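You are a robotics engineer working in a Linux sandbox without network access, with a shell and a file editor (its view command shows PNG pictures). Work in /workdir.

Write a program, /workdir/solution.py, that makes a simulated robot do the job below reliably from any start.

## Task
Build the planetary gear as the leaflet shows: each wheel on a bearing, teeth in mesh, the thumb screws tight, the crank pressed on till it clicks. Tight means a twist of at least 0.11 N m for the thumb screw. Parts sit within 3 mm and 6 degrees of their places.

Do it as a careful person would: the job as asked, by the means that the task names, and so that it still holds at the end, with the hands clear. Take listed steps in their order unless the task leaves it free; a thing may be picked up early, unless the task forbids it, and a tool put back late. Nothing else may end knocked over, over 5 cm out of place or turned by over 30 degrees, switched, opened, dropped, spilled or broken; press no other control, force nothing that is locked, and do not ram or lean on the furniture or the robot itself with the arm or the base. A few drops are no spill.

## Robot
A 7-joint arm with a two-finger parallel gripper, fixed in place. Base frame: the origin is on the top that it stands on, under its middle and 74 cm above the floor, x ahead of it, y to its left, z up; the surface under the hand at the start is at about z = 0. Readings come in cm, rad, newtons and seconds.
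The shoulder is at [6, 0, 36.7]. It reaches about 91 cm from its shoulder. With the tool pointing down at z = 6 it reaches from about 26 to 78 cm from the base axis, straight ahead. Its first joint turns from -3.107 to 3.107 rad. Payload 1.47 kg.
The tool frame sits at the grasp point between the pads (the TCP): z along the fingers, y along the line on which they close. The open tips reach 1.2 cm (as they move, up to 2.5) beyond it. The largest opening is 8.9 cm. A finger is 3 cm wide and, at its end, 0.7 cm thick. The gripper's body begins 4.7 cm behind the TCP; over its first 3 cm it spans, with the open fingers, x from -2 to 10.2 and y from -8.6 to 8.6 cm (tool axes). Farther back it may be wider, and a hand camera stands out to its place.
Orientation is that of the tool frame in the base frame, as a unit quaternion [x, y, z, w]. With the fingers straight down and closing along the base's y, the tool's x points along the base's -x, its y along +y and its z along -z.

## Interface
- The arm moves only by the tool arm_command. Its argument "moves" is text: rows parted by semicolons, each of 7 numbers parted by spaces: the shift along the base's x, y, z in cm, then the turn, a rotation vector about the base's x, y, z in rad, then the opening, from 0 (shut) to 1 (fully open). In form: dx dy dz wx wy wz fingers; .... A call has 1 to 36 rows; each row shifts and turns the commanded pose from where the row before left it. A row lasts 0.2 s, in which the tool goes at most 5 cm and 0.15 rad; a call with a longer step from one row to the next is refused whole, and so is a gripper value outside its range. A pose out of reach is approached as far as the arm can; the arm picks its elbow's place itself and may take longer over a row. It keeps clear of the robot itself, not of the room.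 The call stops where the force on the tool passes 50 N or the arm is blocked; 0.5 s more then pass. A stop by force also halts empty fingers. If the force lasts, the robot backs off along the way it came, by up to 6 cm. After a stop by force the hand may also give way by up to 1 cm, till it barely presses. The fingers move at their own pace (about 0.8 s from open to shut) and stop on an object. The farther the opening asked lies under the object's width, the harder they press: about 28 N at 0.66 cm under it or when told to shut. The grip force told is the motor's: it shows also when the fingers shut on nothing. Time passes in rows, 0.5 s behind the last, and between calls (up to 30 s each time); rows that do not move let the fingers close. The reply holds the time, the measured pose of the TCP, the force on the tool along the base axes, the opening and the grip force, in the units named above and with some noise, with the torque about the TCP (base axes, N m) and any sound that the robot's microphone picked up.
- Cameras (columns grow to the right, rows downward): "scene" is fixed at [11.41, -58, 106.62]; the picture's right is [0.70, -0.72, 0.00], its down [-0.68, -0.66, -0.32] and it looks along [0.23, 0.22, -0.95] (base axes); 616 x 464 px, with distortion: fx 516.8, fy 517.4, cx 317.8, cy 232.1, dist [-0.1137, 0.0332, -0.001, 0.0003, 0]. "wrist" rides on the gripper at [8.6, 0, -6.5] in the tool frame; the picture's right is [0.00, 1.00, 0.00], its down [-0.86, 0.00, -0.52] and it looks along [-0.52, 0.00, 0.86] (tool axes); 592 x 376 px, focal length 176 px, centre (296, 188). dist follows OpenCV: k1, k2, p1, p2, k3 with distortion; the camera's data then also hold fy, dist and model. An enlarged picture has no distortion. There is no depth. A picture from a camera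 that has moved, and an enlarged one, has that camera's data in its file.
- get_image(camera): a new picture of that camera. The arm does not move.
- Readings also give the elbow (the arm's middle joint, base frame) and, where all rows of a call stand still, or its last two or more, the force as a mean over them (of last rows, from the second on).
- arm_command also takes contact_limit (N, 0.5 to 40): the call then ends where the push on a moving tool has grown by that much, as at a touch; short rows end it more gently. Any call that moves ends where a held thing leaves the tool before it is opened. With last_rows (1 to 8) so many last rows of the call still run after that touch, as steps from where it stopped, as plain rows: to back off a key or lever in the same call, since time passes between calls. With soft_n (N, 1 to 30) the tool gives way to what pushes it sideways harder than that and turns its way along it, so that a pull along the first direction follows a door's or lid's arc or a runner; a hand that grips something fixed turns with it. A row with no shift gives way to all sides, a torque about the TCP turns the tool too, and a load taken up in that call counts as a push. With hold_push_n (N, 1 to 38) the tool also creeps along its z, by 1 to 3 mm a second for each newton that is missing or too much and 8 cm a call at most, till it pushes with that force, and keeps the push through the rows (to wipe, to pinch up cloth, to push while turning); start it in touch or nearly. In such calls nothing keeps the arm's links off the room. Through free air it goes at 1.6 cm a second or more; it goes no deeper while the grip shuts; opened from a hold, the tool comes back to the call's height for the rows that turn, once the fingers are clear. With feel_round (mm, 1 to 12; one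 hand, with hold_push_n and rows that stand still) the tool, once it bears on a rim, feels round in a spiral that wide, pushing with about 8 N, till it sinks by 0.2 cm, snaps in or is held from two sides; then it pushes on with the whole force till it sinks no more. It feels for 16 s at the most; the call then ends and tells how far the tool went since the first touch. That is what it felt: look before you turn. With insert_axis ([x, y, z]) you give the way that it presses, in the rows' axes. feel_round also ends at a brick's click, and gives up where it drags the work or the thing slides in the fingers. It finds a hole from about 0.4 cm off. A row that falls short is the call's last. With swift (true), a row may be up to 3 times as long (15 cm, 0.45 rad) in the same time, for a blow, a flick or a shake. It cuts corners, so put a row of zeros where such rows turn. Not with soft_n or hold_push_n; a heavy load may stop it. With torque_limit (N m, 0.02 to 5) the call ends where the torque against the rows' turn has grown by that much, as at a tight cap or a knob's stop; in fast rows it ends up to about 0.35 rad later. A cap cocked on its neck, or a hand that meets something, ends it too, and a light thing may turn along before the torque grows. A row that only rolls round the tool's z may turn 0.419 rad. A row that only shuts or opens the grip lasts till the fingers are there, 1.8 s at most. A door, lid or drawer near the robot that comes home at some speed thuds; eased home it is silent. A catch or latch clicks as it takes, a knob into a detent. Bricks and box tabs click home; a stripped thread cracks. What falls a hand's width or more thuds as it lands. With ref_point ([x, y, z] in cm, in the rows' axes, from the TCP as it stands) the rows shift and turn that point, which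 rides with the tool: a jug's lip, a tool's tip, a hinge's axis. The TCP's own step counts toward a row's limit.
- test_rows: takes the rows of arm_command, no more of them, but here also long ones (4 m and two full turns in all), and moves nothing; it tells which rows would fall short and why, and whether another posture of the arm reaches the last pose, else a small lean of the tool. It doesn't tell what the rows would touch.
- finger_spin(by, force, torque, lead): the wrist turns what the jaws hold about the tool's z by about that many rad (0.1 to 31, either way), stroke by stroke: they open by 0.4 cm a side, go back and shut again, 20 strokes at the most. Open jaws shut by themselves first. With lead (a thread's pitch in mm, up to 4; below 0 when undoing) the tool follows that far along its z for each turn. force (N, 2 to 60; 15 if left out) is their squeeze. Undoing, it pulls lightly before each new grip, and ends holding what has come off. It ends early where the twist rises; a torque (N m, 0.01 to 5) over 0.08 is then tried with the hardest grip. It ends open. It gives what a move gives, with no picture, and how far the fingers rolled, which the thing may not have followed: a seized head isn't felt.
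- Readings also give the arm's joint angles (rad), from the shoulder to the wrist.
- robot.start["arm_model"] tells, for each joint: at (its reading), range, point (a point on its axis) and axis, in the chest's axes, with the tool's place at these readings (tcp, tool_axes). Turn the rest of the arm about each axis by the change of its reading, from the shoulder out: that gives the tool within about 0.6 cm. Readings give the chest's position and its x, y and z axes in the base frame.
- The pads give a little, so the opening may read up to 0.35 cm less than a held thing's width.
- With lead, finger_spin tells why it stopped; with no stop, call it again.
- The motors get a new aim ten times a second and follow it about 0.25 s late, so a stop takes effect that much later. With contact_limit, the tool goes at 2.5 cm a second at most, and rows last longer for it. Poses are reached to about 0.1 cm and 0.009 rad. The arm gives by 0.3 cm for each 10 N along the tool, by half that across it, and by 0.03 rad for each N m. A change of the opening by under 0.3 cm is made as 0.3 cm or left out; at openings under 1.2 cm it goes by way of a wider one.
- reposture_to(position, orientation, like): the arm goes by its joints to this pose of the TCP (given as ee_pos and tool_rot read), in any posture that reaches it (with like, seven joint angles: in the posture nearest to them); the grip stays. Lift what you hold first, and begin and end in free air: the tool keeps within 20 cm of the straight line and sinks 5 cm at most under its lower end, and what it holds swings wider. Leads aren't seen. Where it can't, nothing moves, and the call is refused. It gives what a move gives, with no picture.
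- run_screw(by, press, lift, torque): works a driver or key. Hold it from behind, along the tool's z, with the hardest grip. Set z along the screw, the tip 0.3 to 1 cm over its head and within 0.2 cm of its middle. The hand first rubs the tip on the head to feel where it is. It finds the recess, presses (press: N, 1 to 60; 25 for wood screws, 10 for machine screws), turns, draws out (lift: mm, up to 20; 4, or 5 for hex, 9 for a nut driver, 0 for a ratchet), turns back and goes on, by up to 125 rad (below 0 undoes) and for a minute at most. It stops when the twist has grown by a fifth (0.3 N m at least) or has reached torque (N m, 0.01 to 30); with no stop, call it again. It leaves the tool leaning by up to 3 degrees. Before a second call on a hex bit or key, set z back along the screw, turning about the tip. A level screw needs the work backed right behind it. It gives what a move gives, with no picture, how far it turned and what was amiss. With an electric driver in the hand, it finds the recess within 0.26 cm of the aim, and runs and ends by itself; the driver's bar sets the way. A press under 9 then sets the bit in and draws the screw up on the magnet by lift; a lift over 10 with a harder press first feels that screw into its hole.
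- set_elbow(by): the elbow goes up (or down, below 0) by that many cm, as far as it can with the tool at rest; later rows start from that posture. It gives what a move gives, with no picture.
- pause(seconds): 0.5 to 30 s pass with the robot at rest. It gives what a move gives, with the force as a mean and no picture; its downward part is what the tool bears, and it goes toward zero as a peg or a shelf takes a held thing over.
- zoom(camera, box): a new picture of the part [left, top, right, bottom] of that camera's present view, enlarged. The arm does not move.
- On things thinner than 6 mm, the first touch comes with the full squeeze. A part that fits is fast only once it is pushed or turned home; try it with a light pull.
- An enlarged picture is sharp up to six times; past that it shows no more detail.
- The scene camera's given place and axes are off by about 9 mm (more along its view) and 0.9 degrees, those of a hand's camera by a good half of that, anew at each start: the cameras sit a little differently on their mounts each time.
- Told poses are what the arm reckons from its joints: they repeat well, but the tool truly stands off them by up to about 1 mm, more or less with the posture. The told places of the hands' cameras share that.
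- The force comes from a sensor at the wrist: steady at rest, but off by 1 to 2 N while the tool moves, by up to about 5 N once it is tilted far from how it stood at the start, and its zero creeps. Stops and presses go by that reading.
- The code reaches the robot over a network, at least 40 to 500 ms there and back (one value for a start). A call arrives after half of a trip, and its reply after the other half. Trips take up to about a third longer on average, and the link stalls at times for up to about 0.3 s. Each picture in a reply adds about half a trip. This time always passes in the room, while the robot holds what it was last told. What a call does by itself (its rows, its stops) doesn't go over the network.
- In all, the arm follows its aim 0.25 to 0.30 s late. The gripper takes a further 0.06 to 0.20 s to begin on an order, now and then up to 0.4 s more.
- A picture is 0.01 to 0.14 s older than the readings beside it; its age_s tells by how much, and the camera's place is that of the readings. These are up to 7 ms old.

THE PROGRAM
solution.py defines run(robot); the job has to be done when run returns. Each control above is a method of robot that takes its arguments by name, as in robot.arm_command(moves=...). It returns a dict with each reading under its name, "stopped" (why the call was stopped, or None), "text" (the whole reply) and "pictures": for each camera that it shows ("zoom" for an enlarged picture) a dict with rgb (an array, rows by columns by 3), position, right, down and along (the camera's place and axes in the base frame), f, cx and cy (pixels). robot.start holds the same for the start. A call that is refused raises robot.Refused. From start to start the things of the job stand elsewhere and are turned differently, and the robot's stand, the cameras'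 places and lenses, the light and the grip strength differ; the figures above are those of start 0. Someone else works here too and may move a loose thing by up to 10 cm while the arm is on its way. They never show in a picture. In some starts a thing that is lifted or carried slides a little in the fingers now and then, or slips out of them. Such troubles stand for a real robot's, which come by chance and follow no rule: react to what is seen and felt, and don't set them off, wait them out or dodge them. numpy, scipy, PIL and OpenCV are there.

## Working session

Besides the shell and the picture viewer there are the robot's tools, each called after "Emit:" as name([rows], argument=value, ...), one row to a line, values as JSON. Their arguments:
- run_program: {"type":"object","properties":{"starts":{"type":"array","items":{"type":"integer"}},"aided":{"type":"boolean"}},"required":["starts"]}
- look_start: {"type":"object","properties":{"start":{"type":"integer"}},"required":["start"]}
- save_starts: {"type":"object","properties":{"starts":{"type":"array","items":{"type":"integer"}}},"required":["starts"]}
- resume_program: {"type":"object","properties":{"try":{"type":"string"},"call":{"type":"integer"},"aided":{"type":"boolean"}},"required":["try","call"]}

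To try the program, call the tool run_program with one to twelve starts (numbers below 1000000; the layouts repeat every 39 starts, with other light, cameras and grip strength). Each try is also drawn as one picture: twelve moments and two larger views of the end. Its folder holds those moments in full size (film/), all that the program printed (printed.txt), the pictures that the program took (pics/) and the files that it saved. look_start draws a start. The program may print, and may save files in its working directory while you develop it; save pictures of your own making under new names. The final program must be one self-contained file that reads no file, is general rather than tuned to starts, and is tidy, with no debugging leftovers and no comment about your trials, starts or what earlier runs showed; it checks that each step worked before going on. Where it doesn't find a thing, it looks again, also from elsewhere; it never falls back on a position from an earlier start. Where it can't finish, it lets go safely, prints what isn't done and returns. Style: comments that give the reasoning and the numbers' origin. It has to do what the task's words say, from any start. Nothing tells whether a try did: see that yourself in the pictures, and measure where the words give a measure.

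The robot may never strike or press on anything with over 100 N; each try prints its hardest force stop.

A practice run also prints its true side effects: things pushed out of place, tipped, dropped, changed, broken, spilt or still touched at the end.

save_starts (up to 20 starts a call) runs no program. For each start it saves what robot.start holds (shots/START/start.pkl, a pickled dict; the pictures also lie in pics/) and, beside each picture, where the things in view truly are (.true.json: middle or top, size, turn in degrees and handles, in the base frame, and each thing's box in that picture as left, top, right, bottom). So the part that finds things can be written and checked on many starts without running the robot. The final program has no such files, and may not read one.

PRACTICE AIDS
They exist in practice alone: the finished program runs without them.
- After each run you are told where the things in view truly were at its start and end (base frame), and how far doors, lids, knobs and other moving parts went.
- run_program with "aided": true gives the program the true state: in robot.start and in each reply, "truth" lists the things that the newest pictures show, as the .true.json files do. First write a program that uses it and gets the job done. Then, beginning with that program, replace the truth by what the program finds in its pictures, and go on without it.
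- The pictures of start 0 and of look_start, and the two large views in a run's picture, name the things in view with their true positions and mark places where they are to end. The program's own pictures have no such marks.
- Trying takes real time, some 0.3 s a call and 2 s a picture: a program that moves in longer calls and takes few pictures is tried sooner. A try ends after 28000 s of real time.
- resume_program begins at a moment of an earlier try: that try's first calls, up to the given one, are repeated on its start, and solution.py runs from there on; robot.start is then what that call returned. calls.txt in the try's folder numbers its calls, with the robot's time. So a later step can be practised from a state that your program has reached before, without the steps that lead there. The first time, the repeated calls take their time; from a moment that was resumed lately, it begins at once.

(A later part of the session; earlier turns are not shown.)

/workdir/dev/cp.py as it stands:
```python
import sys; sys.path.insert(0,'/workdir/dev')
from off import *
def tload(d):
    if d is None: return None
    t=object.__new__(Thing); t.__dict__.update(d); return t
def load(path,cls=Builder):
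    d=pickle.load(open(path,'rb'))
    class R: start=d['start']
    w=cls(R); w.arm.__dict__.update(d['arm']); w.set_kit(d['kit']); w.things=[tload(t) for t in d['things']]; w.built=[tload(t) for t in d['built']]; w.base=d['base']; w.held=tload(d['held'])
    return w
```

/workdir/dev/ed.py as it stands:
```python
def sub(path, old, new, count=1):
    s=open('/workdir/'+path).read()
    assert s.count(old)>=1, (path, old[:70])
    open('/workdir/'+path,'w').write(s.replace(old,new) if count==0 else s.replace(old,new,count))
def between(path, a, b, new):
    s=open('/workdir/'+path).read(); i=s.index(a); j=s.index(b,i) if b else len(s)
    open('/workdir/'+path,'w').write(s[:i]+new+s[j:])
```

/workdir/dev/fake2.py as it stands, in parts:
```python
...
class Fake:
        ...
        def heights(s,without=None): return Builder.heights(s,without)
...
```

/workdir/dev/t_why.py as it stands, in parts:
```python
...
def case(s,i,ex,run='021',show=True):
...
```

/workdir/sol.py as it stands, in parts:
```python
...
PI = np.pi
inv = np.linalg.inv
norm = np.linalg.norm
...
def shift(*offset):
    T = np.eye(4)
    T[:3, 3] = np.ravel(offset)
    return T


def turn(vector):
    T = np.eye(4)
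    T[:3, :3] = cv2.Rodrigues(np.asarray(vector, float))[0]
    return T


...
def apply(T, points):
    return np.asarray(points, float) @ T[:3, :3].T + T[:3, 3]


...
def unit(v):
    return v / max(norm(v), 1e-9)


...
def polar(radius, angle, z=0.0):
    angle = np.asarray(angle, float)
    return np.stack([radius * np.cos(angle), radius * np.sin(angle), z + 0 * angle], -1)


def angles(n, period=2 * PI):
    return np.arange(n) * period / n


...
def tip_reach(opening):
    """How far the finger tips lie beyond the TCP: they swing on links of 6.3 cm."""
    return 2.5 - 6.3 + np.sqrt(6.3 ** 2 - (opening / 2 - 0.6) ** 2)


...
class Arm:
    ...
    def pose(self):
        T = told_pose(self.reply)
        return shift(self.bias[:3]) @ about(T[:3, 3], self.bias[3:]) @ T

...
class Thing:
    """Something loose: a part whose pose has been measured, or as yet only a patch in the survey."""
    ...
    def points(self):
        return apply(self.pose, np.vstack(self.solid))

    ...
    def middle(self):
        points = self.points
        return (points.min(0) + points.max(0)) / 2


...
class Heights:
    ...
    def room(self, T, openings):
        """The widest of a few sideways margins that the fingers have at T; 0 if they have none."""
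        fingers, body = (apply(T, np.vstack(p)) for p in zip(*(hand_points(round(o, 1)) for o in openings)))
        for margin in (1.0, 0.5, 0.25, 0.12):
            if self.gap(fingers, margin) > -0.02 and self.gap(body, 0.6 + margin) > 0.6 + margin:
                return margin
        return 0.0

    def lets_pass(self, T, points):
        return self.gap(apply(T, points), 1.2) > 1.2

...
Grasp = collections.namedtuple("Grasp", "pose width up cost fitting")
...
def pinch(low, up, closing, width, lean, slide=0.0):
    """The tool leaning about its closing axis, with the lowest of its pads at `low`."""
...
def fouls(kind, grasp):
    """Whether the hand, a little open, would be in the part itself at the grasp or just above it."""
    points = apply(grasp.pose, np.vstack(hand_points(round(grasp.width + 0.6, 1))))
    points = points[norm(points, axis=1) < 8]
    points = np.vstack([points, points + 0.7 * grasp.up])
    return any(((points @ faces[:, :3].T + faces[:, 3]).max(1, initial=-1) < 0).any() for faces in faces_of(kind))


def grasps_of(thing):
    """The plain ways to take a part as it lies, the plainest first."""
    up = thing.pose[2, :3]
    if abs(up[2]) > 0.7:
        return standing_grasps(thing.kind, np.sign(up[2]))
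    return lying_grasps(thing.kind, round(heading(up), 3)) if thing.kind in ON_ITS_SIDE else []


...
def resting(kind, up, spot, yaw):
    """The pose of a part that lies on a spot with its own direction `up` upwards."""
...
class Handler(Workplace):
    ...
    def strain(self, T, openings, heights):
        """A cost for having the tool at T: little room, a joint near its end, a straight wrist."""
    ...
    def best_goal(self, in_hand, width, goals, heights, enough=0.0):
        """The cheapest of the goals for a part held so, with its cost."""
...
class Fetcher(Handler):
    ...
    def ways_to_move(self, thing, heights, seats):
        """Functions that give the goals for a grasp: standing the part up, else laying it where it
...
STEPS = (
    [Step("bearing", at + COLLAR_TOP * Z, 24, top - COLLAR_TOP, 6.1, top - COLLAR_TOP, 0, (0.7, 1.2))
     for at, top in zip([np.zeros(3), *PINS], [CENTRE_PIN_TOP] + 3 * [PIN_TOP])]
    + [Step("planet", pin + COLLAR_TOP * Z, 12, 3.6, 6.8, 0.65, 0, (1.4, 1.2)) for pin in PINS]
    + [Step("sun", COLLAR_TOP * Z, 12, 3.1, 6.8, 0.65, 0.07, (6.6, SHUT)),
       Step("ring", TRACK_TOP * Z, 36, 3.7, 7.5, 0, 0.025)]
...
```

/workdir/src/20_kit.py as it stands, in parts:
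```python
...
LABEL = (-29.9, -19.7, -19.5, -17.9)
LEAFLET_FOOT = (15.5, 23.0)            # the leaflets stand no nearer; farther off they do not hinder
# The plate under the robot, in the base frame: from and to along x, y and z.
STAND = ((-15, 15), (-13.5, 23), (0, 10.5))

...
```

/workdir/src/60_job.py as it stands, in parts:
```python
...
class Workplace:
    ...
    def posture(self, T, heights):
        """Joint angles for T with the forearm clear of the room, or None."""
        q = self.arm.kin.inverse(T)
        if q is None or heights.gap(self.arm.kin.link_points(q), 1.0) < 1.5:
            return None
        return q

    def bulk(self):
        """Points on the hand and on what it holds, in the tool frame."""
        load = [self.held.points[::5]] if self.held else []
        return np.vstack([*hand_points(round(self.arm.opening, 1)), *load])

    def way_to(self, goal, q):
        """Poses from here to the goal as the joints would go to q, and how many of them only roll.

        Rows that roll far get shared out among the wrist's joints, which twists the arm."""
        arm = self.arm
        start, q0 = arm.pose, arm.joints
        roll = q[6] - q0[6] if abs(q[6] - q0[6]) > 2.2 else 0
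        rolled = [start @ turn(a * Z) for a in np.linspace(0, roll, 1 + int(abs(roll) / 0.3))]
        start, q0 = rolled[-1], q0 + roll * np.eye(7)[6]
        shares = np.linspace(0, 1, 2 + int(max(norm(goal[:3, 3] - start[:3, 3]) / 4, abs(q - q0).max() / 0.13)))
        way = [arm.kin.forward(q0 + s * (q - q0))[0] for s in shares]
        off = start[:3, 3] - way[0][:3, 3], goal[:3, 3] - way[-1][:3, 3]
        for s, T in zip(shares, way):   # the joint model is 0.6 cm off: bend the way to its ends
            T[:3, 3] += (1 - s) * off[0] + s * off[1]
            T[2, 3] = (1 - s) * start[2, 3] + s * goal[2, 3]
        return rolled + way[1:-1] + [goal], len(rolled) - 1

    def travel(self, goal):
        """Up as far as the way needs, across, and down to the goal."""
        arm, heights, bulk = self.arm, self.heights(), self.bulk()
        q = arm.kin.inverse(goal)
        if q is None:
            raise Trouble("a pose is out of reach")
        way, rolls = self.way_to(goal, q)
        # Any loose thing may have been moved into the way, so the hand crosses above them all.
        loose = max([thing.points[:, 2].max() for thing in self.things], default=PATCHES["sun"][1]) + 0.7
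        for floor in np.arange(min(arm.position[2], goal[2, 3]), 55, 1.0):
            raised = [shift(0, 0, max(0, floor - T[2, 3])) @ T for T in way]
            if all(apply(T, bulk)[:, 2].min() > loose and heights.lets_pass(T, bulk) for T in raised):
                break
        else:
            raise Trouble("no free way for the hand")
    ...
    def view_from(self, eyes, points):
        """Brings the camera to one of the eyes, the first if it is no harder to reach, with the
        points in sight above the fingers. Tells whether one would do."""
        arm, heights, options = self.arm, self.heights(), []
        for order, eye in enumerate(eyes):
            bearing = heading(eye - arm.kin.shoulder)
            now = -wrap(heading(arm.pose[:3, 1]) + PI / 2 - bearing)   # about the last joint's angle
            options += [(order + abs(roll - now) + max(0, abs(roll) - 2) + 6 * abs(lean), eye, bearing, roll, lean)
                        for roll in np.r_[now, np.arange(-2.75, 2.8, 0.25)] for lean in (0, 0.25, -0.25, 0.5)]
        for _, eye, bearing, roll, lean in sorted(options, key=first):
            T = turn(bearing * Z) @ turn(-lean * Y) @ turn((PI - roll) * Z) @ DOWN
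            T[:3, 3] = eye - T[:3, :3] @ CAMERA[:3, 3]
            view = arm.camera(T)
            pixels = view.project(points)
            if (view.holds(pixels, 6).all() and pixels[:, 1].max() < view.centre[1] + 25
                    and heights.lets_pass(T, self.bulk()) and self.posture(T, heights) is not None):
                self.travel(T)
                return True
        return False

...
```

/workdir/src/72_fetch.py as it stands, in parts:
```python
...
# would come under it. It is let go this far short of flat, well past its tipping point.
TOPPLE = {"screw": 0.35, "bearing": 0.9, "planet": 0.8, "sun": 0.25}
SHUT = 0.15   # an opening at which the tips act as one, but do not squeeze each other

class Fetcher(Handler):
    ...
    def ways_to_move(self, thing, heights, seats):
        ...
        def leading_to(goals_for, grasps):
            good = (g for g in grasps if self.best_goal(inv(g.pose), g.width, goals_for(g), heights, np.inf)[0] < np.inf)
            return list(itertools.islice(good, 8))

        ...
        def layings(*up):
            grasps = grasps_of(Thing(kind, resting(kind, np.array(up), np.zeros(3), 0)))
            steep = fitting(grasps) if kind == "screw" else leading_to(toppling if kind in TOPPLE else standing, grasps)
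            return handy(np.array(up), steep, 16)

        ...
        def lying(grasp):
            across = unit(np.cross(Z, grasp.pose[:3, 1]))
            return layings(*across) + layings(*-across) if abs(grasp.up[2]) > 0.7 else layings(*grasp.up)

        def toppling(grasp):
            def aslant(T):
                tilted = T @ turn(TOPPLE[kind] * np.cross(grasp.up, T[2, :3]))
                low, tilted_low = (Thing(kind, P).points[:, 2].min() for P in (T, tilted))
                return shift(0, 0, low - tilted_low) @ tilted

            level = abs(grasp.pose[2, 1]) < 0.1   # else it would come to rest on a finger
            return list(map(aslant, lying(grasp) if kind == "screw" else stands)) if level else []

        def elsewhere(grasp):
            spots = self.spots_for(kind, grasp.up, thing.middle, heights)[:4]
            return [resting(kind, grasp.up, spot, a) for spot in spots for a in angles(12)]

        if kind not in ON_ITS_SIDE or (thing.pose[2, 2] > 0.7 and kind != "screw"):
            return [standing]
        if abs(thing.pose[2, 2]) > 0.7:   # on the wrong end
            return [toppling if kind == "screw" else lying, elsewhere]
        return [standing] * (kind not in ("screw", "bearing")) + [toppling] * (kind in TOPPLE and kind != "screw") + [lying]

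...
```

```bash
cd /workdir; cp -r src src_v024; python3 - <<'E'
import sys; sys.path.insert(0,'dev')
from ed import *
sub('src/20_kit.py','''LEAFLET_FOOT = (15.5, 23.0)            # the leaflets stand no nearer; farther off they do not hinder
''','''LEAFLET_FOOT = (15.5, 23.0)            # the leaflets stand no nearer; farther off they do not hinder
REAR = 32.0                            # the hand stays this side of it: a wall rises from y = 45 on
''')
sub('src/60_job.py','''    def way_to(self, goal, q):''','''    def rearmost(self, T, bulk):
        return apply(inv(self.kit) @ T, bulk)[:, 1].max()

    def way_to(self, goal, q, bulk):''')
sub('src/60_job.py','''        for s, T in zip(shares, way):   # the joint model is 0.6 cm off: bend the way to its ends
            T[:3, 3] += (1 - s) * off[0] + s * off[1]
            T[2, 3] = (1 - s) * start[2, 3] + s * goal[2, 3]
''','''        rear = max(REAR, self.rearmost(start, bulk), self.rearmost(goal, bulk))
        for s, T in zip(shares, way):   # the joint model is 0.6 cm off: bend the way to its ends
            T[:3, 3] += (1 - s) * off[0] + s * off[1]
            T[2, 3] = (1 - s) * start[2, 3] + s * goal[2, 3]
            T[:3, 3] -= max(self.rearmost(T, bulk) - rear, 0) * self.kit[:3, 1]
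''')
sub('src/60_job.py','way, rolls = self.way_to(goal, q)','way, rolls = self.way_to(goal, q, bulk)')
sub('src/60_job.py','''        arm, heights, options = self.arm, self.heights(), []
        for order''','''        arm, heights, bulk, options = self.arm, self.heights(), self.bulk(), []
        for order''')
sub('src/60_job.py','''                    and heights.lets_pass(T, self.bulk()) and self.posture(T, heights) is not None):
''','''                    and self.rearmost(T, bulk) < REAR and heights.lets_pass(T, bulk)
                    and self.posture(T, heights) is not None):
''')
E
./build.sh; cat dev/t_why.py; cat dev/fake2.py | head -120; ls runs/022_start15/*.pkl; W=200 dev/lg.sh 022_start15 0 400 | head -50
```

```text
import sys; sys.path.insert(0,'/workdir/dev')
from cp import *
import sol
def case(s,i,ex,run='021',show=True):
    w=load(f'/workdir/runs/{run}_start{s}/cp_{i}.pkl'); d=pickle.load(open(f'/workdir/runs/{run}_start{s}/ex{ex}.pkl','rb'))
    th=Thing(d['kind'],d['pose']); w.things=[t for t in w.things if norm((t.middle-th.middle)[:2])>2]+[th]
    w.built=[b for b in w.built if b.pose[2,3]>-5]
    if apply(inv(w.kit),th.points)[:,1].max()>13:
        from t_leaf import survey_views
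        S=Survey(w.kit)
        for b,v in list(zip(TILES,survey_views(f'/workdir/runs/{run}_start{s}')[1]))[5:]:
            c=int((b[0]-S.BOX[0])/S.CELL); f=S.first_line(v,b); S.foot[c:c+len(f)]=f
        w.fixed=Heights(w.kit,S.leaflet_foot); print('foot',S.leaflet_foot(apply(inv(w.kit),th.middle)[0]+np.arange(-6,7,3.)))
    H=w.heights(th); seats=[w.base@shift(STEPS[i].place)@turn(a*Z) for a in angles(STEPS[i].turns)]
    print('==',s,i,th.kind,apply(inv(w.kit),th.middle),'axis',(inv(w.kit)@th.pose)[:3,2],'reach',round(norm((th.middle-w.arm.kin.shoulder)[:2])))
    t0=time.time()
    fit=[g for g in grasps_of(th) if g.fitting]; p=w.plan(th,fit,lambda g:seats,H); print('  direct',p and (round(p.grasp.cost,2),p.opening))
    for f in (grasps_of,awkward_grasps):
        G=f(th); room=[g for g in G if H.room(th.pose@g.pose,(g.width+.6,g.width))]; ok=[g for g in room if w.strain(th.pose@g.pose,(g.width+.6,g.width),H)<np.inf]
        print('  ',f.__name__,len(G),'room',len(room),'strain ok',len(ok),[(way.__name__,(lambda p:p and round(p.grasp.cost,2))(w.plan(th,G,way,H))) for way in w.ways_to_move(th,H,seats)],round(time.time()-t0,1))
    return w,th,H
CASES=[(8,11,920),(19,10,781),(6,11,803),(17,3,313),(18,3,352),(19,3,302),(9,7,1171),(12,7,640),(0,7,651),(19,6,479)]
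if __name__=='__main__':
    for c in (eval(sys.argv[1]) if len(sys.argv)>1 else CASES): case(*c)
"""Dry run: kinematic fake robot, perfect perception, collision check against the true heights."""
import sys; sys.path.insert(0,'/workdir/dev')
from off import *
import sol, traceback
class Fake:
    class Refused(Exception): pass
    def __init__(s,n):
        s.start=Dummy(n).start; s.kin=Kinematics(s.start); s.T=told_pose(s.start); s.q=np.array(s.start['joint angles']); s.o=8.87; s.t=0; s.calls=0
        s.floor=-99; s.width=0; s.aim=None; s.hit=set(); s.ctx=''; s.pics=0; s.check=None
    def reply(s,stopped=None,F=0,text=''):
        s.calls+=1; s.t+=0.8
        q=s.kin.inverse(s.T)
        if q is not None: s.q=q
        return {'t':s.t,'ee_pos':s.T[:3,3].tolist(),'tool_rot':Rotation.from_matrix(s.T[:3,:3]).as_quat().tolist(),'contact_force':[0,0,F],'wrist_torque':[0,0,0],'opening':s.o,'joint angles':s.q.tolist(),'stopped':stopped,'text':text}
    def arm_command(s,moves,contact_limit=None,torque_limit=None,**k):
        rows=np.array([[float(v) for v in r.split()] for r in moves.split(';')]); assert len(rows)<=36 and np.isfinite(rows).all()
        pen=getattr(s,'pen',0)
        for r in rows:
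            assert norm(r[:3])<=5 and (norm(r[3:6])<=0.15 or (not r[:3].any() and norm(r[3:6])<=.419)),r
            s.t+=max(0.2,norm(r[:3])/2.5) if contact_limit else 0.2
            o=max(r[6]*8.88,s.width); s.t+=abs(o-s.o)*0.1; s.o=o
            s.T=shift(r[:3]-pen*Z)@about(s.T[:3,3],r[3:6])@s.T
            pen=max(0,s.floor-s.T[2,3]); s.T[2,3]+=pen
            if s.check: s.check()
            if torque_limit:
                s.turned+=-r[5]
                if s.turned>38: s.spun=1; return s.reply('the torque grew')
            if pen and contact_limit: s.pen=0; return s.reply('touch')
        s.pen=pen
        return dict(s.reply(F=pen/0.04),heard='snap' if pen>.5 and 'crank' in s.ctx else '')
    def reposture_to(s,position,orientation,like):
        s.T=told_pose(dict(ee_pos=position,tool_rot=orientation)); s.t+=3; return s.reply()
    def zoom(s,camera,box):
        p=dict(s.start['pictures']['wrist']); C=s.T@CAMERA; k=592/(box[2]-box[0]); s.t+=.5; s.pics+=1
        p.update(right=C[:3,0],down=C[:3,1],along=C[:3,2],position=C[:3,3],f=p['f']*k,cx=(p['cx']-box[0])*k,cy=(p['cy']-box[1])*k); p.pop('fy',0)
        return {'pictures':{'zoom':p}}
def dry(n,steps=None,verbose=False):
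    rng=np.random.default_rng(n); base=n%20; kit=kit0(base)@shift(0,0,-.03); R=Fake(base)
    truth=[Thing('bearing',kit@shift(*at,1.4)) for at in BEARING_PEGS]
    H=Heights(kit,lambda x:np.full(len(x),15.5)); H.add(kit,SOLIDS['base'])
    for t in truth: H.add(t.pose,t.solid)
    def put(kind,Rm,at=None):
        for _ in range(3000):
            p=np.array(at if at is not None else (rng.uniform(-28,31),rng.uniform(-22,13)),float); at=None
            T=turn(rng.uniform(0,2*PI)*Z)@Rm; P=Thing(kind,T).points; T=shift(p[0]-P[:,0].mean(),p[1]-P[:,1].mean(),-P[:,2].min())@T
            P=Thing(kind,T).points; on=inside(MAT,P)
            if on.mean()>.8: T=shift(0,0,MAT_TOP)@T
            elif on.any() or P[:,1].min()<-23.8 or P[:,1].max()>15: continue
            t=Thing(kind,kit@T); Q=t.points.copy(); Q[:,2]=kit[2,3]+.9
            r=norm((t.middle-R.kin.shoulder)[:2])
            if H.gap(Q,1.0)>0 and H.gap(Q,.5)>0 and H.gap(Q,0)>0 and r<76 and (r>21 or kind=='ring'): truth.append(t); H.add(t.pose,[np.vstack(t.solid)]); return
        raise SystemExit('no place')
    I=np.eye(4); put('ring',I,(-19.5,4) if rng.random()<.85 else None); put('carrier',I); put('crank',turn(PI/2*X)); put('sun',I)
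    for _ in range(3): put('planet',I); put('spacer',I if rng.random()<.8 else LYING); put('screw',LYING)
    def patches():
        out=[]
        for t in truth:
            P=apply(inv(kit),t.points); hull=P[cv2.convexHull(P[:,:2].astype(np.float32),returnPoints=False).ravel()]
            if t.kind in('screw','bearing'): out.append(Survey.patch(w.maps,t.kind,(apply(inv(kit)@t.pose,(0,0,2.)) if t.kind=='screw' else P.mean(0))+polar(1.25,angles(12)),2.8,1.5))
            else: out.append(Survey.patch(w.maps,t.kind,hull,PATCHES[t.kind][1],.8))
        return out
    sol.measure=lambda kind,views,near,kit:(lambda t:(t.pose.copy(),.9) if t and norm((t.middle-near)[:2])<3 else (None,0))(min([t for t in truth if t.kind==kind],key=lambda t:norm(t.middle-near),default=None))
    def note(what,*a):
        if what=='plan': verbose and print('   plan',a[0],a[1],a[2] and (round(a[2].grasp.cost,2),round(a[2].opening,1),round(float(a[2].grasp.pose[:3,0]@a[2].grasp.up),2)))
        elif what in('TROUBLE',) : print('  ',what,*a)
    sol.note=note; sol.refine=lambda cues,T,*a:(T,.9)
    class B(Builder):
        def survey(s,tiles,aside=np.zeros(3)):
            def add(*a): pass
            s.maps.add=add; Builder.survey(s,tiles,aside)
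        def part_fitter(s,thing,margin=.4,loose=False):
            f=Builder.part_fitter(s,thing,margin,loose)
            return lambda start,pivot,spread:(start,.9)
        def heights(s,without=None): return Builder.heights(s,without)
        def locate(s): b=s.base; sol.search_level=lambda *a:np.zeros(4); Builder.locate(s); s.base=b
        def planets_heading(s): Builder.planets_heading(s); return 0.
        def pick(s,thing,pick):
            t=min(truth,key=lambda t:norm(t.middle-thing.middle)); R.skip=t; s.hmap=None; assert norm(t.middle-thing.middle)<.5
            g=s.arm.grip
            def grip(w):
                if w==0: R.width=pick.grasp.width
                g(w)
            s.arm.grip=grip
            try: Builder.pick(s,thing,pick)
            finally: s.arm.grip=g
            truth.remove(t)
        def let_go(s):
            t=Builder.let_go(s); R.width=0; R.floor=-99
            if norm((t.middle-s.base[:3,3])[:2])>7: truth.append(Thing(t.kind,t.pose@about((0,0,1.105),PI*X) if t.kind=='spacer' and t.pose[2,2]<-.7 else t.pose)); R.skip=truth[-1]
            s.hmap=None; return t
        def move_part(s,thing,seats=()):
            if verbose: at=inv(kit)@thing.pose; print('   move',thing.kind,at[:3,3],'axis',at[:3,2],'reach',round(norm((thing.middle-s.arm.kin.shoulder)[:2])),'rel heading',round(wrap(heading(thing.pose[:3,2])-heading(s.arm.kin.shoulder-thing.middle)),2))
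            return Builder.move_part(s,thing,seats)
        def recover(s): raise Hopeless('stop')
        def carry(s,goals,hover,enough=0.):
            g=Builder.carry(s,goals,hover,enough); R.floor=(g@inv(s.held.pose))[2,3]; return g
        def work_in(s,T,step,axis): R.floor=T[2,3]+max(step.bites-.15,0); return Builder.work_in(s,T,step,axis)
        def find_mouth(s,T,step,axis): R.floor=T[2,3]+step.bites-.15; s.touch_at(shift(0,0,step.entry+.35)@T,1,3)
        def tap_in(s,T): R.spun=R.turned=0; R.floor=T[2,3]-LEAD_IN; return Builder.tap_in(s,T)
        def screw_down(s,free):
            R.width=1.85; r=Builder.screw_down(s,free); R.width=0; return r
        def find_head(s,screw): return s.base@shift(*screw.pose[:2,3],PIN_TOP-LEAD_IN-THREAD*R.spun)
        def press(s,part,spot,opening,start,limit=44):
            R.floor=apply(s.base@part.pose,spot)[2]+tip_reach(opening); r=Builder.press(s,part,spot,opening,start,limit); R.floor=-99; return r
    w=B(R); w.set_kit(kit); w.maps=Survey(kit); w.hmap=None; R.skip=None
    w.maps.things=patches
    def check():
        if w.hmap is None:
            w.hmap=w.fixed.copy()
            for t in truth:
                if t is not R.skip: w.hmap.add(t.pose,t.solid)
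            for t in w.built[:-1 if 'screw' in R.ctx and w.built[-1].kind=='screw' and len(w.built)>int(R.ctx[5:])+1 else None]: w.hmap.add(w.base@t.pose,t.solid)
        g=w.hmap.gap(apply(R.T,np.vstack(hand_points(round(R.o,1)))),0.0)
        if g<-0.08 and R.ctx not in R.hit: R.hit.add(R.ctx); print('   COLLISION',R.ctx,round(g,2),apply(inv(kit),R.T[:3,3]),R.o,[f.name for f in traceback.extract_stack() if 'sol.py' in f.filename][-6:])
    R.check=check
    w.survey(TILES); times=[round(R.t)]
    for i,step in enumerate(STEPS):
        if steps and step.kind not in steps: w.built.append(Thing(step.kind,shift(step.place)@turn(PIN_ANGLES[0]*Z*(step.kind=='carrier')))); continue
        R.ctx=f'{step.kind}{i}'; t0=R.t; c0=time.time(); w.hmap=None
        try: w.do(step)
runs/022_start15/cp_1.pkl
runs/022_start15/cp_4.pkl
runs/022_start15/ex113.pkl
runs/022_start15/ex117.pkl
runs/022_start15/ex168.pkl
runs/022_start15/ex51.pkl
runs/022_start15/ex73.pkl
runs/022_start15/ex93.pkl
runs/022_start15/fit104.pkl
runs/022_start15/fit121.pkl
runs/022_start15/fit127.pkl
runs/022_start15/fit172.pkl
runs/022_start15/fit178.pkl
runs/022_start15/fit57.pkl
runs/022_start15/fit64.pkl
runs/022_start15/fit77.pkl
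runs/022_start15/fit84.pkl
runs/022_start15/fit97.pkl
runs/022_start15/loc128.pkl
runs/022_start15/loc146.pkl
runs/022_start15/loc179.pkl
runs/022_start15/loc190.pkl
# survey 10 [('pla', -16, -21, 0.8), ('pla', -4, -15, 0.8), ('pla', -14, -7, 0.8), ('spa', 15, -19, 1.0), ('spa', 27, -10, 0.5), ('spa', 11, 10, 0.7), ('sun', 10, -22, 0.9), ('rin', -19, 4, 0.7), ('ca
# examine 51 planet 0.93 merit 0.84 [-16.48 -21.7 1.9] tilt 166.37
# plan planet grasp lying None
# plan planet grasp elsewhere ('cost', 0.0, 'open', 5.26, 'z.up', -1.0, 'cam', 0.0)
# fit 57 planet 0.98 [0 -0.03 0 0 0 -0.]
# picked planet 4.04 [0.01 0 0.09 0 0 -0.]
# goal 0.08
# fit 64 planet 0.98 [0.04 -0.02 -0.04 0 0 0.01]
# fit 64 planet 0.98 [0.02 -0.02 -0.02 0 0.01 0.01]
# examine 73 planet 0.89 merit 1.0 [13. 0.01 2.28] tilt 180.0
# plan planet grasp lying None
# plan planet grasp elsewhere ('cost', 0.0, 'open', 5.26, 'z.up', -1.0, 'cam', 0.0)
# fit 77 planet 0.99 [-0.01 0.01 0 0 0 0.]
# picked planet 4.04 [0 0 -0.02 0.01 0 0.]
# goal 0.01
# fit 84 planet 0.99 [0.02 0.03 -0.07 0 0.01 0.]
# fit 84 planet 0.99 [0.01 0.03 -0.06 0 0.01 0.]
# examine 93 planet 0.97 merit 1.0 [19.06 -0.01 2.28] tilt 180.0
# plan planet grasp lying None
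# plan planet grasp elsewhere ('cost', 0.0, 'open', 5.26, 'z.up', -1.0, 'cam', 0.0)
# fit 97 planet 1.0 [0.02 0.01 0 0 0 0.]
# picked planet 4.04 [-0.07 0 0.03 0.01 0 -0.]
# goal 0.07
# fit 104 planet 0.99 [0.07 0.03 -0.06 0 0 0.]
# fit 104 planet 0.99 [0.05 0.03 -0.03 0 0 0.]
# examine 113 planet 0.97 merit 1.0 [13.01 -0.04 2.28] tilt 180.0
# CHECKPOINT 1 call 113
# examine 117 bearing 0.99 merit 1.31 [-21.98 -14.98 1.38] tilt 0.0
# plan bearing direct ('cost', 0.0, 'open', 3.4, 'z.up', -1.0, 'cam', 0.0)
# fit 121 bearing 1.0 [-0.01 0.02 0 0 0 0.]
# picked bearing 2.21 [0.06 0 -0.02 0 0 -0.01]
# goal 0.76
# fit 127 bearing 0.82 [0.05 -0.01 0 0 -0.01 0.]
# fit 127 bearing 0.82 [0.02 -0.01 0.02 0 0 0.]
# locate 128 [-0.01 0 0.01] 0.0 0.96
# lowered 3.52 [-0.35 -0.13]
# lowered 3.37 [0.01 -0.01]
# stir 0.2 [-0.03 0.04 -0.04] [0.9 -0.2 3.4]
# step 3.33 [-0.3 0.5 3.6] [35.12 -33.26] 2.21
# step 3.24 [-0.3 0.9 7.5] [35.14 -33.28] 2.21
# step 3.24 [0.2 0.4 8.7] [35.13 -33.27] 2.21
# step 3.22 [-0.6 1.2 10.8] [35.13 -33.27] 2.21
# worked bearing 3.22
# locate 146 [-0.01 0.04 -0.03] -0.0 0.93
# step 3.35 [-0.7 1.1 5.8] [35.18 -33.28] 1.2
# step 3.29 [-1.5 0.6 12.1] [35.19 -33.26] 1.2
# step 3.15 [0 0.5 14.3] [35.16 -33.27] 1.2
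# step 2.89 [0.2 -0.7 14.7] [35.2 -33.26] 1.2
# step 2.15 [0.4 0.2 14.8] [35.14 -33.25] 1.2
# step 1.43 [-0.5 0.1 14.8] [35.21 -33.23] 1.2
```

```bash
cd /workdir; cat > dev/t_x.py <<'E'
import sys; sys.path.insert(0,'/workdir/dev')
from t_why import *
w,th,H=case(15,1,73,'022')
kind='planet'; seats=[w.base@shift(STEPS[4].place)@turn(a*Z) for a in angles(12)]
G=grasps_of(th); print(len(G), sorted(set(round(float(np.arccos(-g.pose[:3,2]@g.up)),2) for g in G)))
g=[g for g in G if -g.pose[:3,2]@g.up<.75][0]
across=unit(np.cross(Z,g.pose[:3,1])); print(across)
L=Thing(kind,resting(kind,across,np.array([*th.middle[:2],0.8]),0))
GL=grasps_of(L); print('lying grasps',len(GL), sorted(set(round(float(np.arccos(-g.pose[:3,2]@g.up)),2) for g in GL)))
ways=w.ways_to_move(L,H,seats); print([x.__name__ for x in ways])
for way in ways:
    t0=time.time()
    good=[g for g in GL if w.best_goal(inv(g.pose),g.width,way(g),H,np.inf)[0]<np.inf]
    print(way.__name__,len(good),[len(way(g)) for g in GL[:3]],time.time()-t0)
way=w.ways_to_move(th,H,seats)[0]
for g in G[::37]:
    goals=way(g); print(round(float(np.arccos(-g.pose[:3,2]@g.up)),2),len(goals),[round((T@g.pose)[2,2],2) for T in goals[::8]], [H.room(T@g.pose,(g.width,g.width+.6)) for T in goals[::8]])
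E
python3 dev/t_x.py
```

```text
== 15 1 planet [13.003  0.015  1.58 ] axis [-0.  0. -1.] reach 58
  direct None
   grasps_of 312 room 238 strain ok 204 [('lying', None), ('elsewhere', 0.0)] 12.8
   awkward_grasps 312 room 262 strain ok 232 [('lying', None), ('elsewhere', 0.0)] 17.6
312 [0.0, 0.2, 0.35, 0.55, 0.8]
[-0.259  0.966  0.   ]
lying grasps 104 [0.0, 0.26, 0.52, 0.66, 0.79, 0.91, 1.05]
['standing', 'toppling', 'lying']
standing 0 [72, 72, 72] 4.058342695236206
toppling 56 [72, 72, 72] 0.8419754505157471
lying 72 [24, 24, 24] 1.717153549194336
0.0 48 [np.float64(0.0), np.float64(0.0), np.float64(0.0), np.float64(0.0), np.float64(0.0), np.float64(0.0)] [0.0, 0.0, 0.0, 0.0, 0.0, 0.0]
0.0 48 [np.float64(0.0), np.float64(0.0), np.float64(0.0), np.float64(0.0), np.float64(0.0), np.float64(0.0)] [0.0, 0.0, 0.0, 0.0, 0.0, 0.0]
0.35 48 [np.float64(-0.34), np.float64(-0.34), np.float64(-0.34), np.float64(0.34), np.float64(0.34), np.float64(0.34)] [0.0, 0.0, 0.0, 0.0, 0.0, 0.0]
0.2 48 [np.float64(0.2), np.float64(0.2), np.float64(0.2), np.float64(-0.2), np.float64(-0.2), np.float64(-0.2)] [0.0, 0.0, 0.0, 0.0, 0.0, 0.0]
0.55 48 [np.float64(-0.52), np.float64(-0.52), np.float64(-0.52), np.float64(0.52), np.float64(0.52), np.float64(0.52)] [0.0, 0.0, 0.0, 0.0, 0.0, 0.0]
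0.35 48 [np.float64(0.34), np.float64(0.34), np.float64(0.34), np.float64(-0.34), np.float64(-0.34), np.float64(-0.34)] [0.0, 0.0, 0.0, 0.0, 0.0, 0.0]
0.55 48 [np.float64(-0.52), np.float64(-0.52), np.float64(-0.52), np.float64(0.52), np.float64(0.52), np.float64(0.52)] [0.0, 0.0, 0.0, 0.0, 0.0, 0.0]
0.8 48 [np.float64(0.72), np.float64(0.72), np.float64(0.72), np.float64(-0.72), np.float64(-0.72), np.float64(-0.72)] [0.0, 0.0, 0.0, 0.25, 0.5, 1.0]
0.8 48 [np.float64(-0.72), np.float64(-0.72), np.float64(-0.72), np.float64(0.72), np.float64(0.72), np.float64(0.72)] [0.0, 0.0, 0.0, 0.0, 0.0, 0.0]
```

```bash
cd /workdir; cat > dev/t_x.py <<'E'
import sys; sys.path.insert(0,'/workdir/dev')
from cp import *
w=load('/workdir/runs/022_start15/cp_1.pkl'); d=pickle.load(open('/workdir/runs/022_start15/ex73.pkl','rb'))
th=Thing(d['kind'],d['pose']); w.things=[t for t in w.things if norm((t.middle-th.middle)[:2])>2]+[th]; H=w.heights(th)
kind='planet'; seats=[w.base@shift(STEPS[4].place)@turn(a*Z) for a in angles(12)]
G=grasps_of(th); way=w.ways_to_move(th,H,seats)[0]
for g in [g for g in G if -g.pose[:3,2]@g.up<.75][::3]:
    goals=way(g); T=th.pose@g.pose
    ok=[P for P in goals if (P@g.pose)[2,2]<-.45]
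    print(round(g.cost,2),'pick room',H.room(T,(g.width+1.2,g.width)),round(w.strain(T,(g.width+1.2,g.width),H),1),'goals',len(ok),'room',sum(H.room(P@g.pose,(g.width,g.width+.6))>0 for P in ok),'strain',np.round(sorted(w.strain(P@g.pose,(g.width,g.width+.6),H) for P in ok)[:3],1), 'z',round(float((ok[0]@g.pose)[2,3]),2))
E
python3 dev/t_x.py
```

```text
2.4 pick room 1.0 inf goals 24 room 0 strain [inf inf inf] z 3.39
2.4 pick room 0.0 inf goals 24 room 17 strain [0.4 0.4 0.5] z 3.39
2.4 pick room 0.0 inf goals 24 room 0 strain [inf inf inf] z 3.39
2.4 pick room 0.0 inf goals 24 room 17 strain [0.4 0.4 0.5] z 3.39
2.4 pick room 1.0 0.8 goals 24 room 0 strain [inf inf inf] z 3.39
2.4 pick room 0.0 inf goals 24 room 17 strain [0.4 0.4 0.5] z 3.39
2.4 pick room 1.0 inf goals 24 room 0 strain [inf inf inf] z 3.39
2.4 pick room 0.0 inf goals 24 room 17 strain [0.4 0.4 0.5] z 3.39
3.1 pick room 1.0 inf goals 24 room 0 strain [inf inf inf] z 3.87
3.1 pick room 0.0 inf goals 24 room 20 strain [0.4 0.4 0.5] z 3.87
3.1 pick room 0.0 inf goals 24 room 0 strain [inf inf inf] z 3.87
3.1 pick room 0.0 inf goals 24 room 20 strain [0.4 0.4 0.5] z 3.87
3.1 pick room 1.0 0.8 goals 24 room 0 strain [inf inf inf] z 3.87
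3.1 pick room 0.0 inf goals 24 room 20 strain [0.4 0.4 0.5] z 3.87
3.1 pick room 1.0 inf goals 24 room 0 strain [inf inf inf] z 3.87
3.1 pick room 0.0 inf goals 24 room 20 strain [0.4 0.4 0.5] z 3.87
3.2 pick room 1.0 inf goals 24 room 0 strain [inf inf inf] z 3.39
3.2 pick room 0.0 inf goals 24 room 17 strain [0.4 0.4 0.5] z 3.39
3.2 pick room 0.0 inf goals 24 room 0 strain [inf inf inf] z 3.39
3.2 pick room 0.0 inf goals 24 room 17 strain [0.4 0.4 0.5] z 3.39
3.2 pick room 1.0 0.8 goals 24 room 0 strain [inf inf inf] z 3.39
3.2 pick room 0.0 inf goals 24 room 17 strain [0.4 0.4 0.5] z 3.39
3.2 pick room 1.0 inf goals 24 room 0 strain [inf inf inf] z 3.39
3.2 pick room 0.0 inf goals 24 room 17 strain [0.4 0.4 0.5] z 3.39
3.9 pick room 1.0 inf goals 24 room 0 strain [inf inf inf] z 3.87
3.9 pick room 0.0 inf goals 24 room 20 strain [0.4 0.4 0.5] z 3.87
3.9 pick room 0.0 inf goals 24 room 0 strain [inf inf inf] z 3.87
3.9 pick room 0.0 inf goals 24 room 20 strain [0.4 0.4 0.5] z 3.87
3.9 pick room 1.0 0.8 goals 24 room 0 strain [inf inf inf] z 3.87
3.9 pick room 0.0 inf goals 24 room 20 strain [0.4 0.4 0.5] z 3.87
3.9 pick room 1.0 inf goals 24 room 0 strain [inf inf inf] z 3.87
3.9 pick room 0.0 inf goals 24 room 20 strain [0.4 0.4 0.5] z 3.87
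```

```bash
cd /workdir; cat > dev/t_x.py <<'E'
import sys; sys.path.insert(0,'/workdir/dev')
from cp import *
w=load('/workdir/runs/022_start15/cp_1.pkl'); d=pickle.load(open('/workdir/runs/022_start15/ex73.pkl','rb'))
th=Thing(d['kind'],d['pose']); w.things=[t for t in w.things if norm((t.middle-th.middle)[:2])>2]+[th]; H=w.heights(th)
kind='planet'; seats=[w.base@shift(STEPS[4].place)@turn(a*Z) for a in angles(12)]
way=w.ways_to_move(th,H,seats)[0]
for lean in (.55,.65,.72,.9,.95,1.0,1.05,-.55,-.65,-.72,-.9,-.95,-1.0,-1.05):
  for z in (1.28,0.9):
    G=[Grasp(pinch(np.array([0,0,z]),-Z,polar(1,a+PI/12),4.06,lean),4.06,-Z,0,False) for a in angles(12)]
    g=G[0]; goals=way(g)
    ok=[P for P in goals if (P@g.pose)[2,2]<-.45]
    print(lean,z,'fouls',fouls(kind,g),'pick room',sum(H.room(th.pose@g.pose,(g.width+1.2,g.width))>0 for g in G),np.round(sorted(w.strain(th.pose@g.pose,(g.width+1.2,g.width),H) for g in G)[:3],1),'goals',len(ok),'room',sum(H.room(P@g.pose,(g.width,g.width+.6))>0 for P in ok),'strain',np.round(sorted(w.strain(P@g.pose,(g.width,g.width+.6),H) for P in ok)[:3],1))
E
python3 dev/t_x.py
```

```text
0.55 1.28 fouls False pick room 11 [0.4 0.4 0.4] goals 24 room 0 strain [inf inf inf]
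0.55 0.9 fouls False pick room 12 [0.4 0.4 0.4] goals 24 room 0 strain [inf inf inf]
0.65 1.28 fouls False pick room 11 [0.5 0.5 0.5] goals 24 room 0 strain [inf inf inf]
0.65 0.9 fouls False pick room 11 [0.4 0.5 0.5] goals 24 room 0 strain [inf inf inf]
0.72 1.28 fouls False pick room 11 [0.5 0.5 0.5] goals 24 room 0 strain [inf inf inf]
0.72 0.9 fouls False pick room 11 [0.5 0.5 0.5] goals 24 room 0 strain [inf inf inf]
0.9 1.28 fouls False pick room 8 [0.8 3.9 inf] goals 24 room 1 strain [inf inf inf]
0.9 0.9 fouls False pick room 9 [0.5 0.9 1.8] goals 24 room 1 strain [inf inf inf]
0.95 1.28 fouls False pick room 6 [ 2. inf inf] goals 24 room 7 strain [0.5 inf inf]
0.95 0.9 fouls False pick room 7 [1.1 3.9 inf] goals 24 room 7 strain [0.5 inf inf]
1.0 1.28 fouls False pick room 4 [inf inf inf] goals 24 room 12 strain [0.5 0.5 0.6]
1.0 0.9 fouls False pick room 7 [ 4. inf inf] goals 24 room 11 strain [0.4 0.5 0.5]
1.05 1.28 fouls False pick room 4 [inf inf inf] goals 24 room 12 strain [0.1 0.3 0.4]
1.05 0.9 fouls False pick room 4 [inf inf inf] goals 24 room 11 strain [0.4 0.4 0.5]
-0.55 1.28 fouls False pick room 6 [0.1 0.3 0.4] goals 24 room 0 strain [inf inf inf]
-0.55 0.9 fouls False pick room 7 [0.1 0.1 0.3] goals 24 room 0 strain [inf inf inf]
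-0.65 1.28 fouls False pick room 4 [3.1 3.5 inf] goals 24 room 0 strain [inf inf inf]
-0.65 0.9 fouls False pick room 5 [0.4 1.4 3.5] goals 24 room 0 strain [inf inf inf]
-0.72 1.28 fouls False pick room 0 [inf inf inf] goals 24 room 0 strain [inf inf inf]
-0.72 0.9 fouls False pick room 0 [inf inf inf] goals 24 room 0 strain [inf inf inf]
-0.9 1.28 fouls False pick room 0 [inf inf inf] goals 24 room 19 strain [0.4 0.4 0.4]
-0.9 0.9 fouls False pick room 0 [inf inf inf] goals 24 room 18 strain [0.4 0.4 0.4]
-0.95 1.28 fouls False pick room 0 [inf inf inf] goals 24 room 20 strain [0.4 0.4 0.4]
-0.95 0.9 fouls False pick room 0 [inf inf inf] goals 24 room 19 strain [0.4 0.4 0.4]
-1.0 1.28 fouls False pick room 0 [inf inf inf] goals 24 room 21 strain [0.3 0.4 0.4]
-1.0 0.9 fouls False pick room 0 [inf inf inf] goals 24 room 19 strain [0.3 0.4 0.4]
-1.05 1.28 fouls False pick room 0 [inf inf inf] goals 24 room 22 strain [0.3 0.3 0.4]
-1.05 0.9 fouls False pick room 0 [inf inf inf] goals 24 room 20 strain [0.3 0.3 0.4]
```

```bash
cd /workdir; cat > dev/t_x.py <<'E'
import sys; sys.path.insert(0,'/workdir/dev')
from cp import *
w=load('/workdir/runs/022_start15/cp_1.pkl'); d=pickle.load(open('/workdir/runs/022_start15/ex73.pkl','rb'))
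th=Thing(d['kind'],d['pose']); w.things=[t for t in w.things if norm((t.middle-th.middle)[:2])>2]+[th]; H=w.heights(th)
kind='planet'; seats=[w.base@shift(STEPS[4].place)@turn(a*Z) for a in angles(12)]
way=w.ways_to_move(th,H,seats)[0]
for lean in (-.55,-.6,):
  for slide in (.7,-.7,1.0,-1.0):
    z=1.28
    G=[Grasp(pinch(np.array([0,0,z]),-Z,polar(1,a+PI/12),4.06,lean,slide),4.06,-Z,0,False) for a in angles(12)]
    g=G[0]; goals=way(g)
    ok=[P for P in goals if (P@g.pose)[2,2]<-.45]
    print(lean,slide,'axis in tool',apply(inv(g.pose),[(0,0,0),(0,0,1.4)])[:,[0,2]].round(2).tolist(),round(tip_reach(4.06),2),'pick room',sum(H.room(th.pose@g.pose,(g.width+1.2,g.width))>0 for g in G),np.round(sorted(w.strain(th.pose@g.pose,(g.width+1.2,g.width),H) for g in G)[:3],1),'goals',len(ok),'room',sum(H.room(P@g.pose,(g.width,g.width+.6))>0 for P in ok),'strain',np.round(sorted(w.strain(P@g.pose,(g.width,g.width+.6),H) for P in ok)[:3],1))
E
python3 dev/t_x.py
```

```text
-0.55 0.7 axis in tool [[1.29, 0.92], [2.02, 2.11]] 2.34 pick room 5 [0.1 0.1 0.1] goals 24 room 0 strain [inf inf inf]
-0.55 -0.7 axis in tool [[0.27, 1.54], [1.01, 2.74]] 2.34 pick room 6 [0.1 0.2 0.4] goals 24 room 5 strain [inf inf inf]
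-0.55 1.0 axis in tool [[1.51, 0.78], [2.24, 1.98]] 2.34 pick room 5 [0.  0.4 0.4] goals 24 room 0 strain [inf inf inf]
-0.55 -1.0 axis in tool [[0.06, 1.68], [0.79, 2.87]] 2.34 pick room 6 [0.1 0.3 0.8] goals 24 room 6 strain [inf inf inf]
-0.6 0.7 axis in tool [[1.21, 0.94], [2.0, 2.09]] 2.34 pick room 5 [0.4 0.4 1.4] goals 24 room 0 strain [inf inf inf]
-0.6 -0.7 axis in tool [[0.26, 1.59], [1.05, 2.74]] 2.34 pick room 4 [1.3 3.5 inf] goals 24 room 10 strain [inf inf inf]
-0.6 1.0 axis in tool [[1.41, 0.8], [2.21, 1.95]] 2.34 pick room 5 [0.4 0.4 0.5] goals 24 room 0 strain [inf inf inf]
-0.6 -1.0 axis in tool [[0.05, 1.73], [0.84, 2.88]] 2.34 pick room 4 [1.3 3.5 inf] goals 24 room 10 strain [1.3 inf inf]
```

```bash
cd /workdir; python3 - <<'E'
import sys; sys.path.insert(0,'dev')
from ed import *
sub('src/72_fetch.py','''TOPPLE = {"screw": 0.35, "bearing": 0.9, "planet": 0.8, "sun": 0.25}
''','''ONTO_ITS_END = {"bearing": 0.9, "planet": 0.8, "sun": 0.25}
ONTO_ITS_SIDE = {"screw": 0.35, "planet": 0.2}
''')
sub('src/72_fetch.py','leading_to(toppling if kind in TOPPLE else standing, grasps)','leading_to(toppling if kind in ONTO_ITS_END else standing, grasps)')
between('src/72_fetch.py','        def toppling(grasp):','        def elsewhere(grasp):','''        def toppling(grasp):
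            goals, short = (lying(grasp), ONTO_ITS_SIDE) if abs(grasp.up[2]) > 0.7 else (stands, ONTO_ITS_END)

            def aslant(T):
                tilted = T @ turn(short[kind] * np.cross(grasp.up, T[2, :3]))
                low, tilted_low = (Thing(kind, P).points[:, 2].min() for P in (T, tilted))
                return shift(0, 0, low - tilted_low) @ tilted

            level = abs(grasp.pose[2, 1]) < 0.1   # else it would come to rest on a finger
            return list(map(aslant, goals)) if level else []

''')
sub('src/72_fetch.py','''            return [toppling if kind == "screw" else lying, elsewhere]
        return [standing] * (kind not in ("screw", "bearing")) + [toppling] * (kind in TOPPLE and kind != "screw") + [lying]''','''            return [toppling if kind in ONTO_ITS_SIDE else lying, elsewhere]
        return [standing] * (kind not in ("screw", "bearing")) + [toppling] * (kind in ONTO_ITS_END) + [lying]''')
E
cat dev/ed.py; grep -n "def elsewhere" -B3 -A3 src/72_fetch.py; ./build.sh; cat > dev/t_x.py <<'E'
import sys; sys.path.insert(0,'/workdir/dev')
from t_why import *
for ex in (51,73,93): case(15,1,ex,'022')
E
python3 dev/t_x.py
```

```text
def sub(path, old, new, count=1):
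    s=open('/workdir/'+path).read()
    assert s.count(old)>=1, (path, old[:70])
    open('/workdir/'+path,'w').write(s.replace(old,new) if count==0 else s.replace(old,new,count))
def between(path, a, b, new):
    s=open('/workdir/'+path).read(); i=s.index(a); j=s.index(b,i) if b else len(s)
    open('/workdir/'+path,'w').write(s[:i]+new+s[j:])
132-            level = abs(grasp.pose[2, 1]) < 0.1   # else it would come to rest on a finger
133-            return list(map(aslant, goals)) if level else []
134-
135:        def elsewhere(grasp):
136-            spots = self.spots_for(kind, grasp.up, thing.middle, heights)[:4]
137-            return [resting(kind, grasp.up, spot, a) for spot in spots for a in angles(12)]
138-
== 15 1 planet [-16.48  -21.534   1.222] axis [-0.006  0.236 -0.972] reach 39
  direct None
   grasps_of 312 room 230 strain ok 190 [('toppling', 2.4), ('elsewhere', np.float64(0.6))] 14.1
   awkward_grasps 312 room 276 strain ok 238 [('toppling', 0.9), ('elsewhere', np.float64(0.55))] 19.6
== 15 1 planet [13.003  0.015  1.58 ] axis [-0.  0. -1.] reach 58
  direct None
   grasps_of 312 room 238 strain ok 204 [('toppling', 2.4), ('elsewhere', 0.0)] 8.7
   awkward_grasps 312 room 262 strain ok 232 [('toppling', np.float64(0.6)), ('elsewhere', 0.0)] 12.2
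== 15 1 planet [19.062 -0.009  1.58 ] axis [ 0.  0. -1.] reach 64
  direct None
   grasps_of 312 room 234 strain ok 174 [('toppling', 2.4), ('elsewhere', 0.0)] 8.0
   awkward_grasps 312 room 258 strain ok 210 [('toppling', np.float64(0.6)), ('elsewhere', 0.0)] 11.6
```

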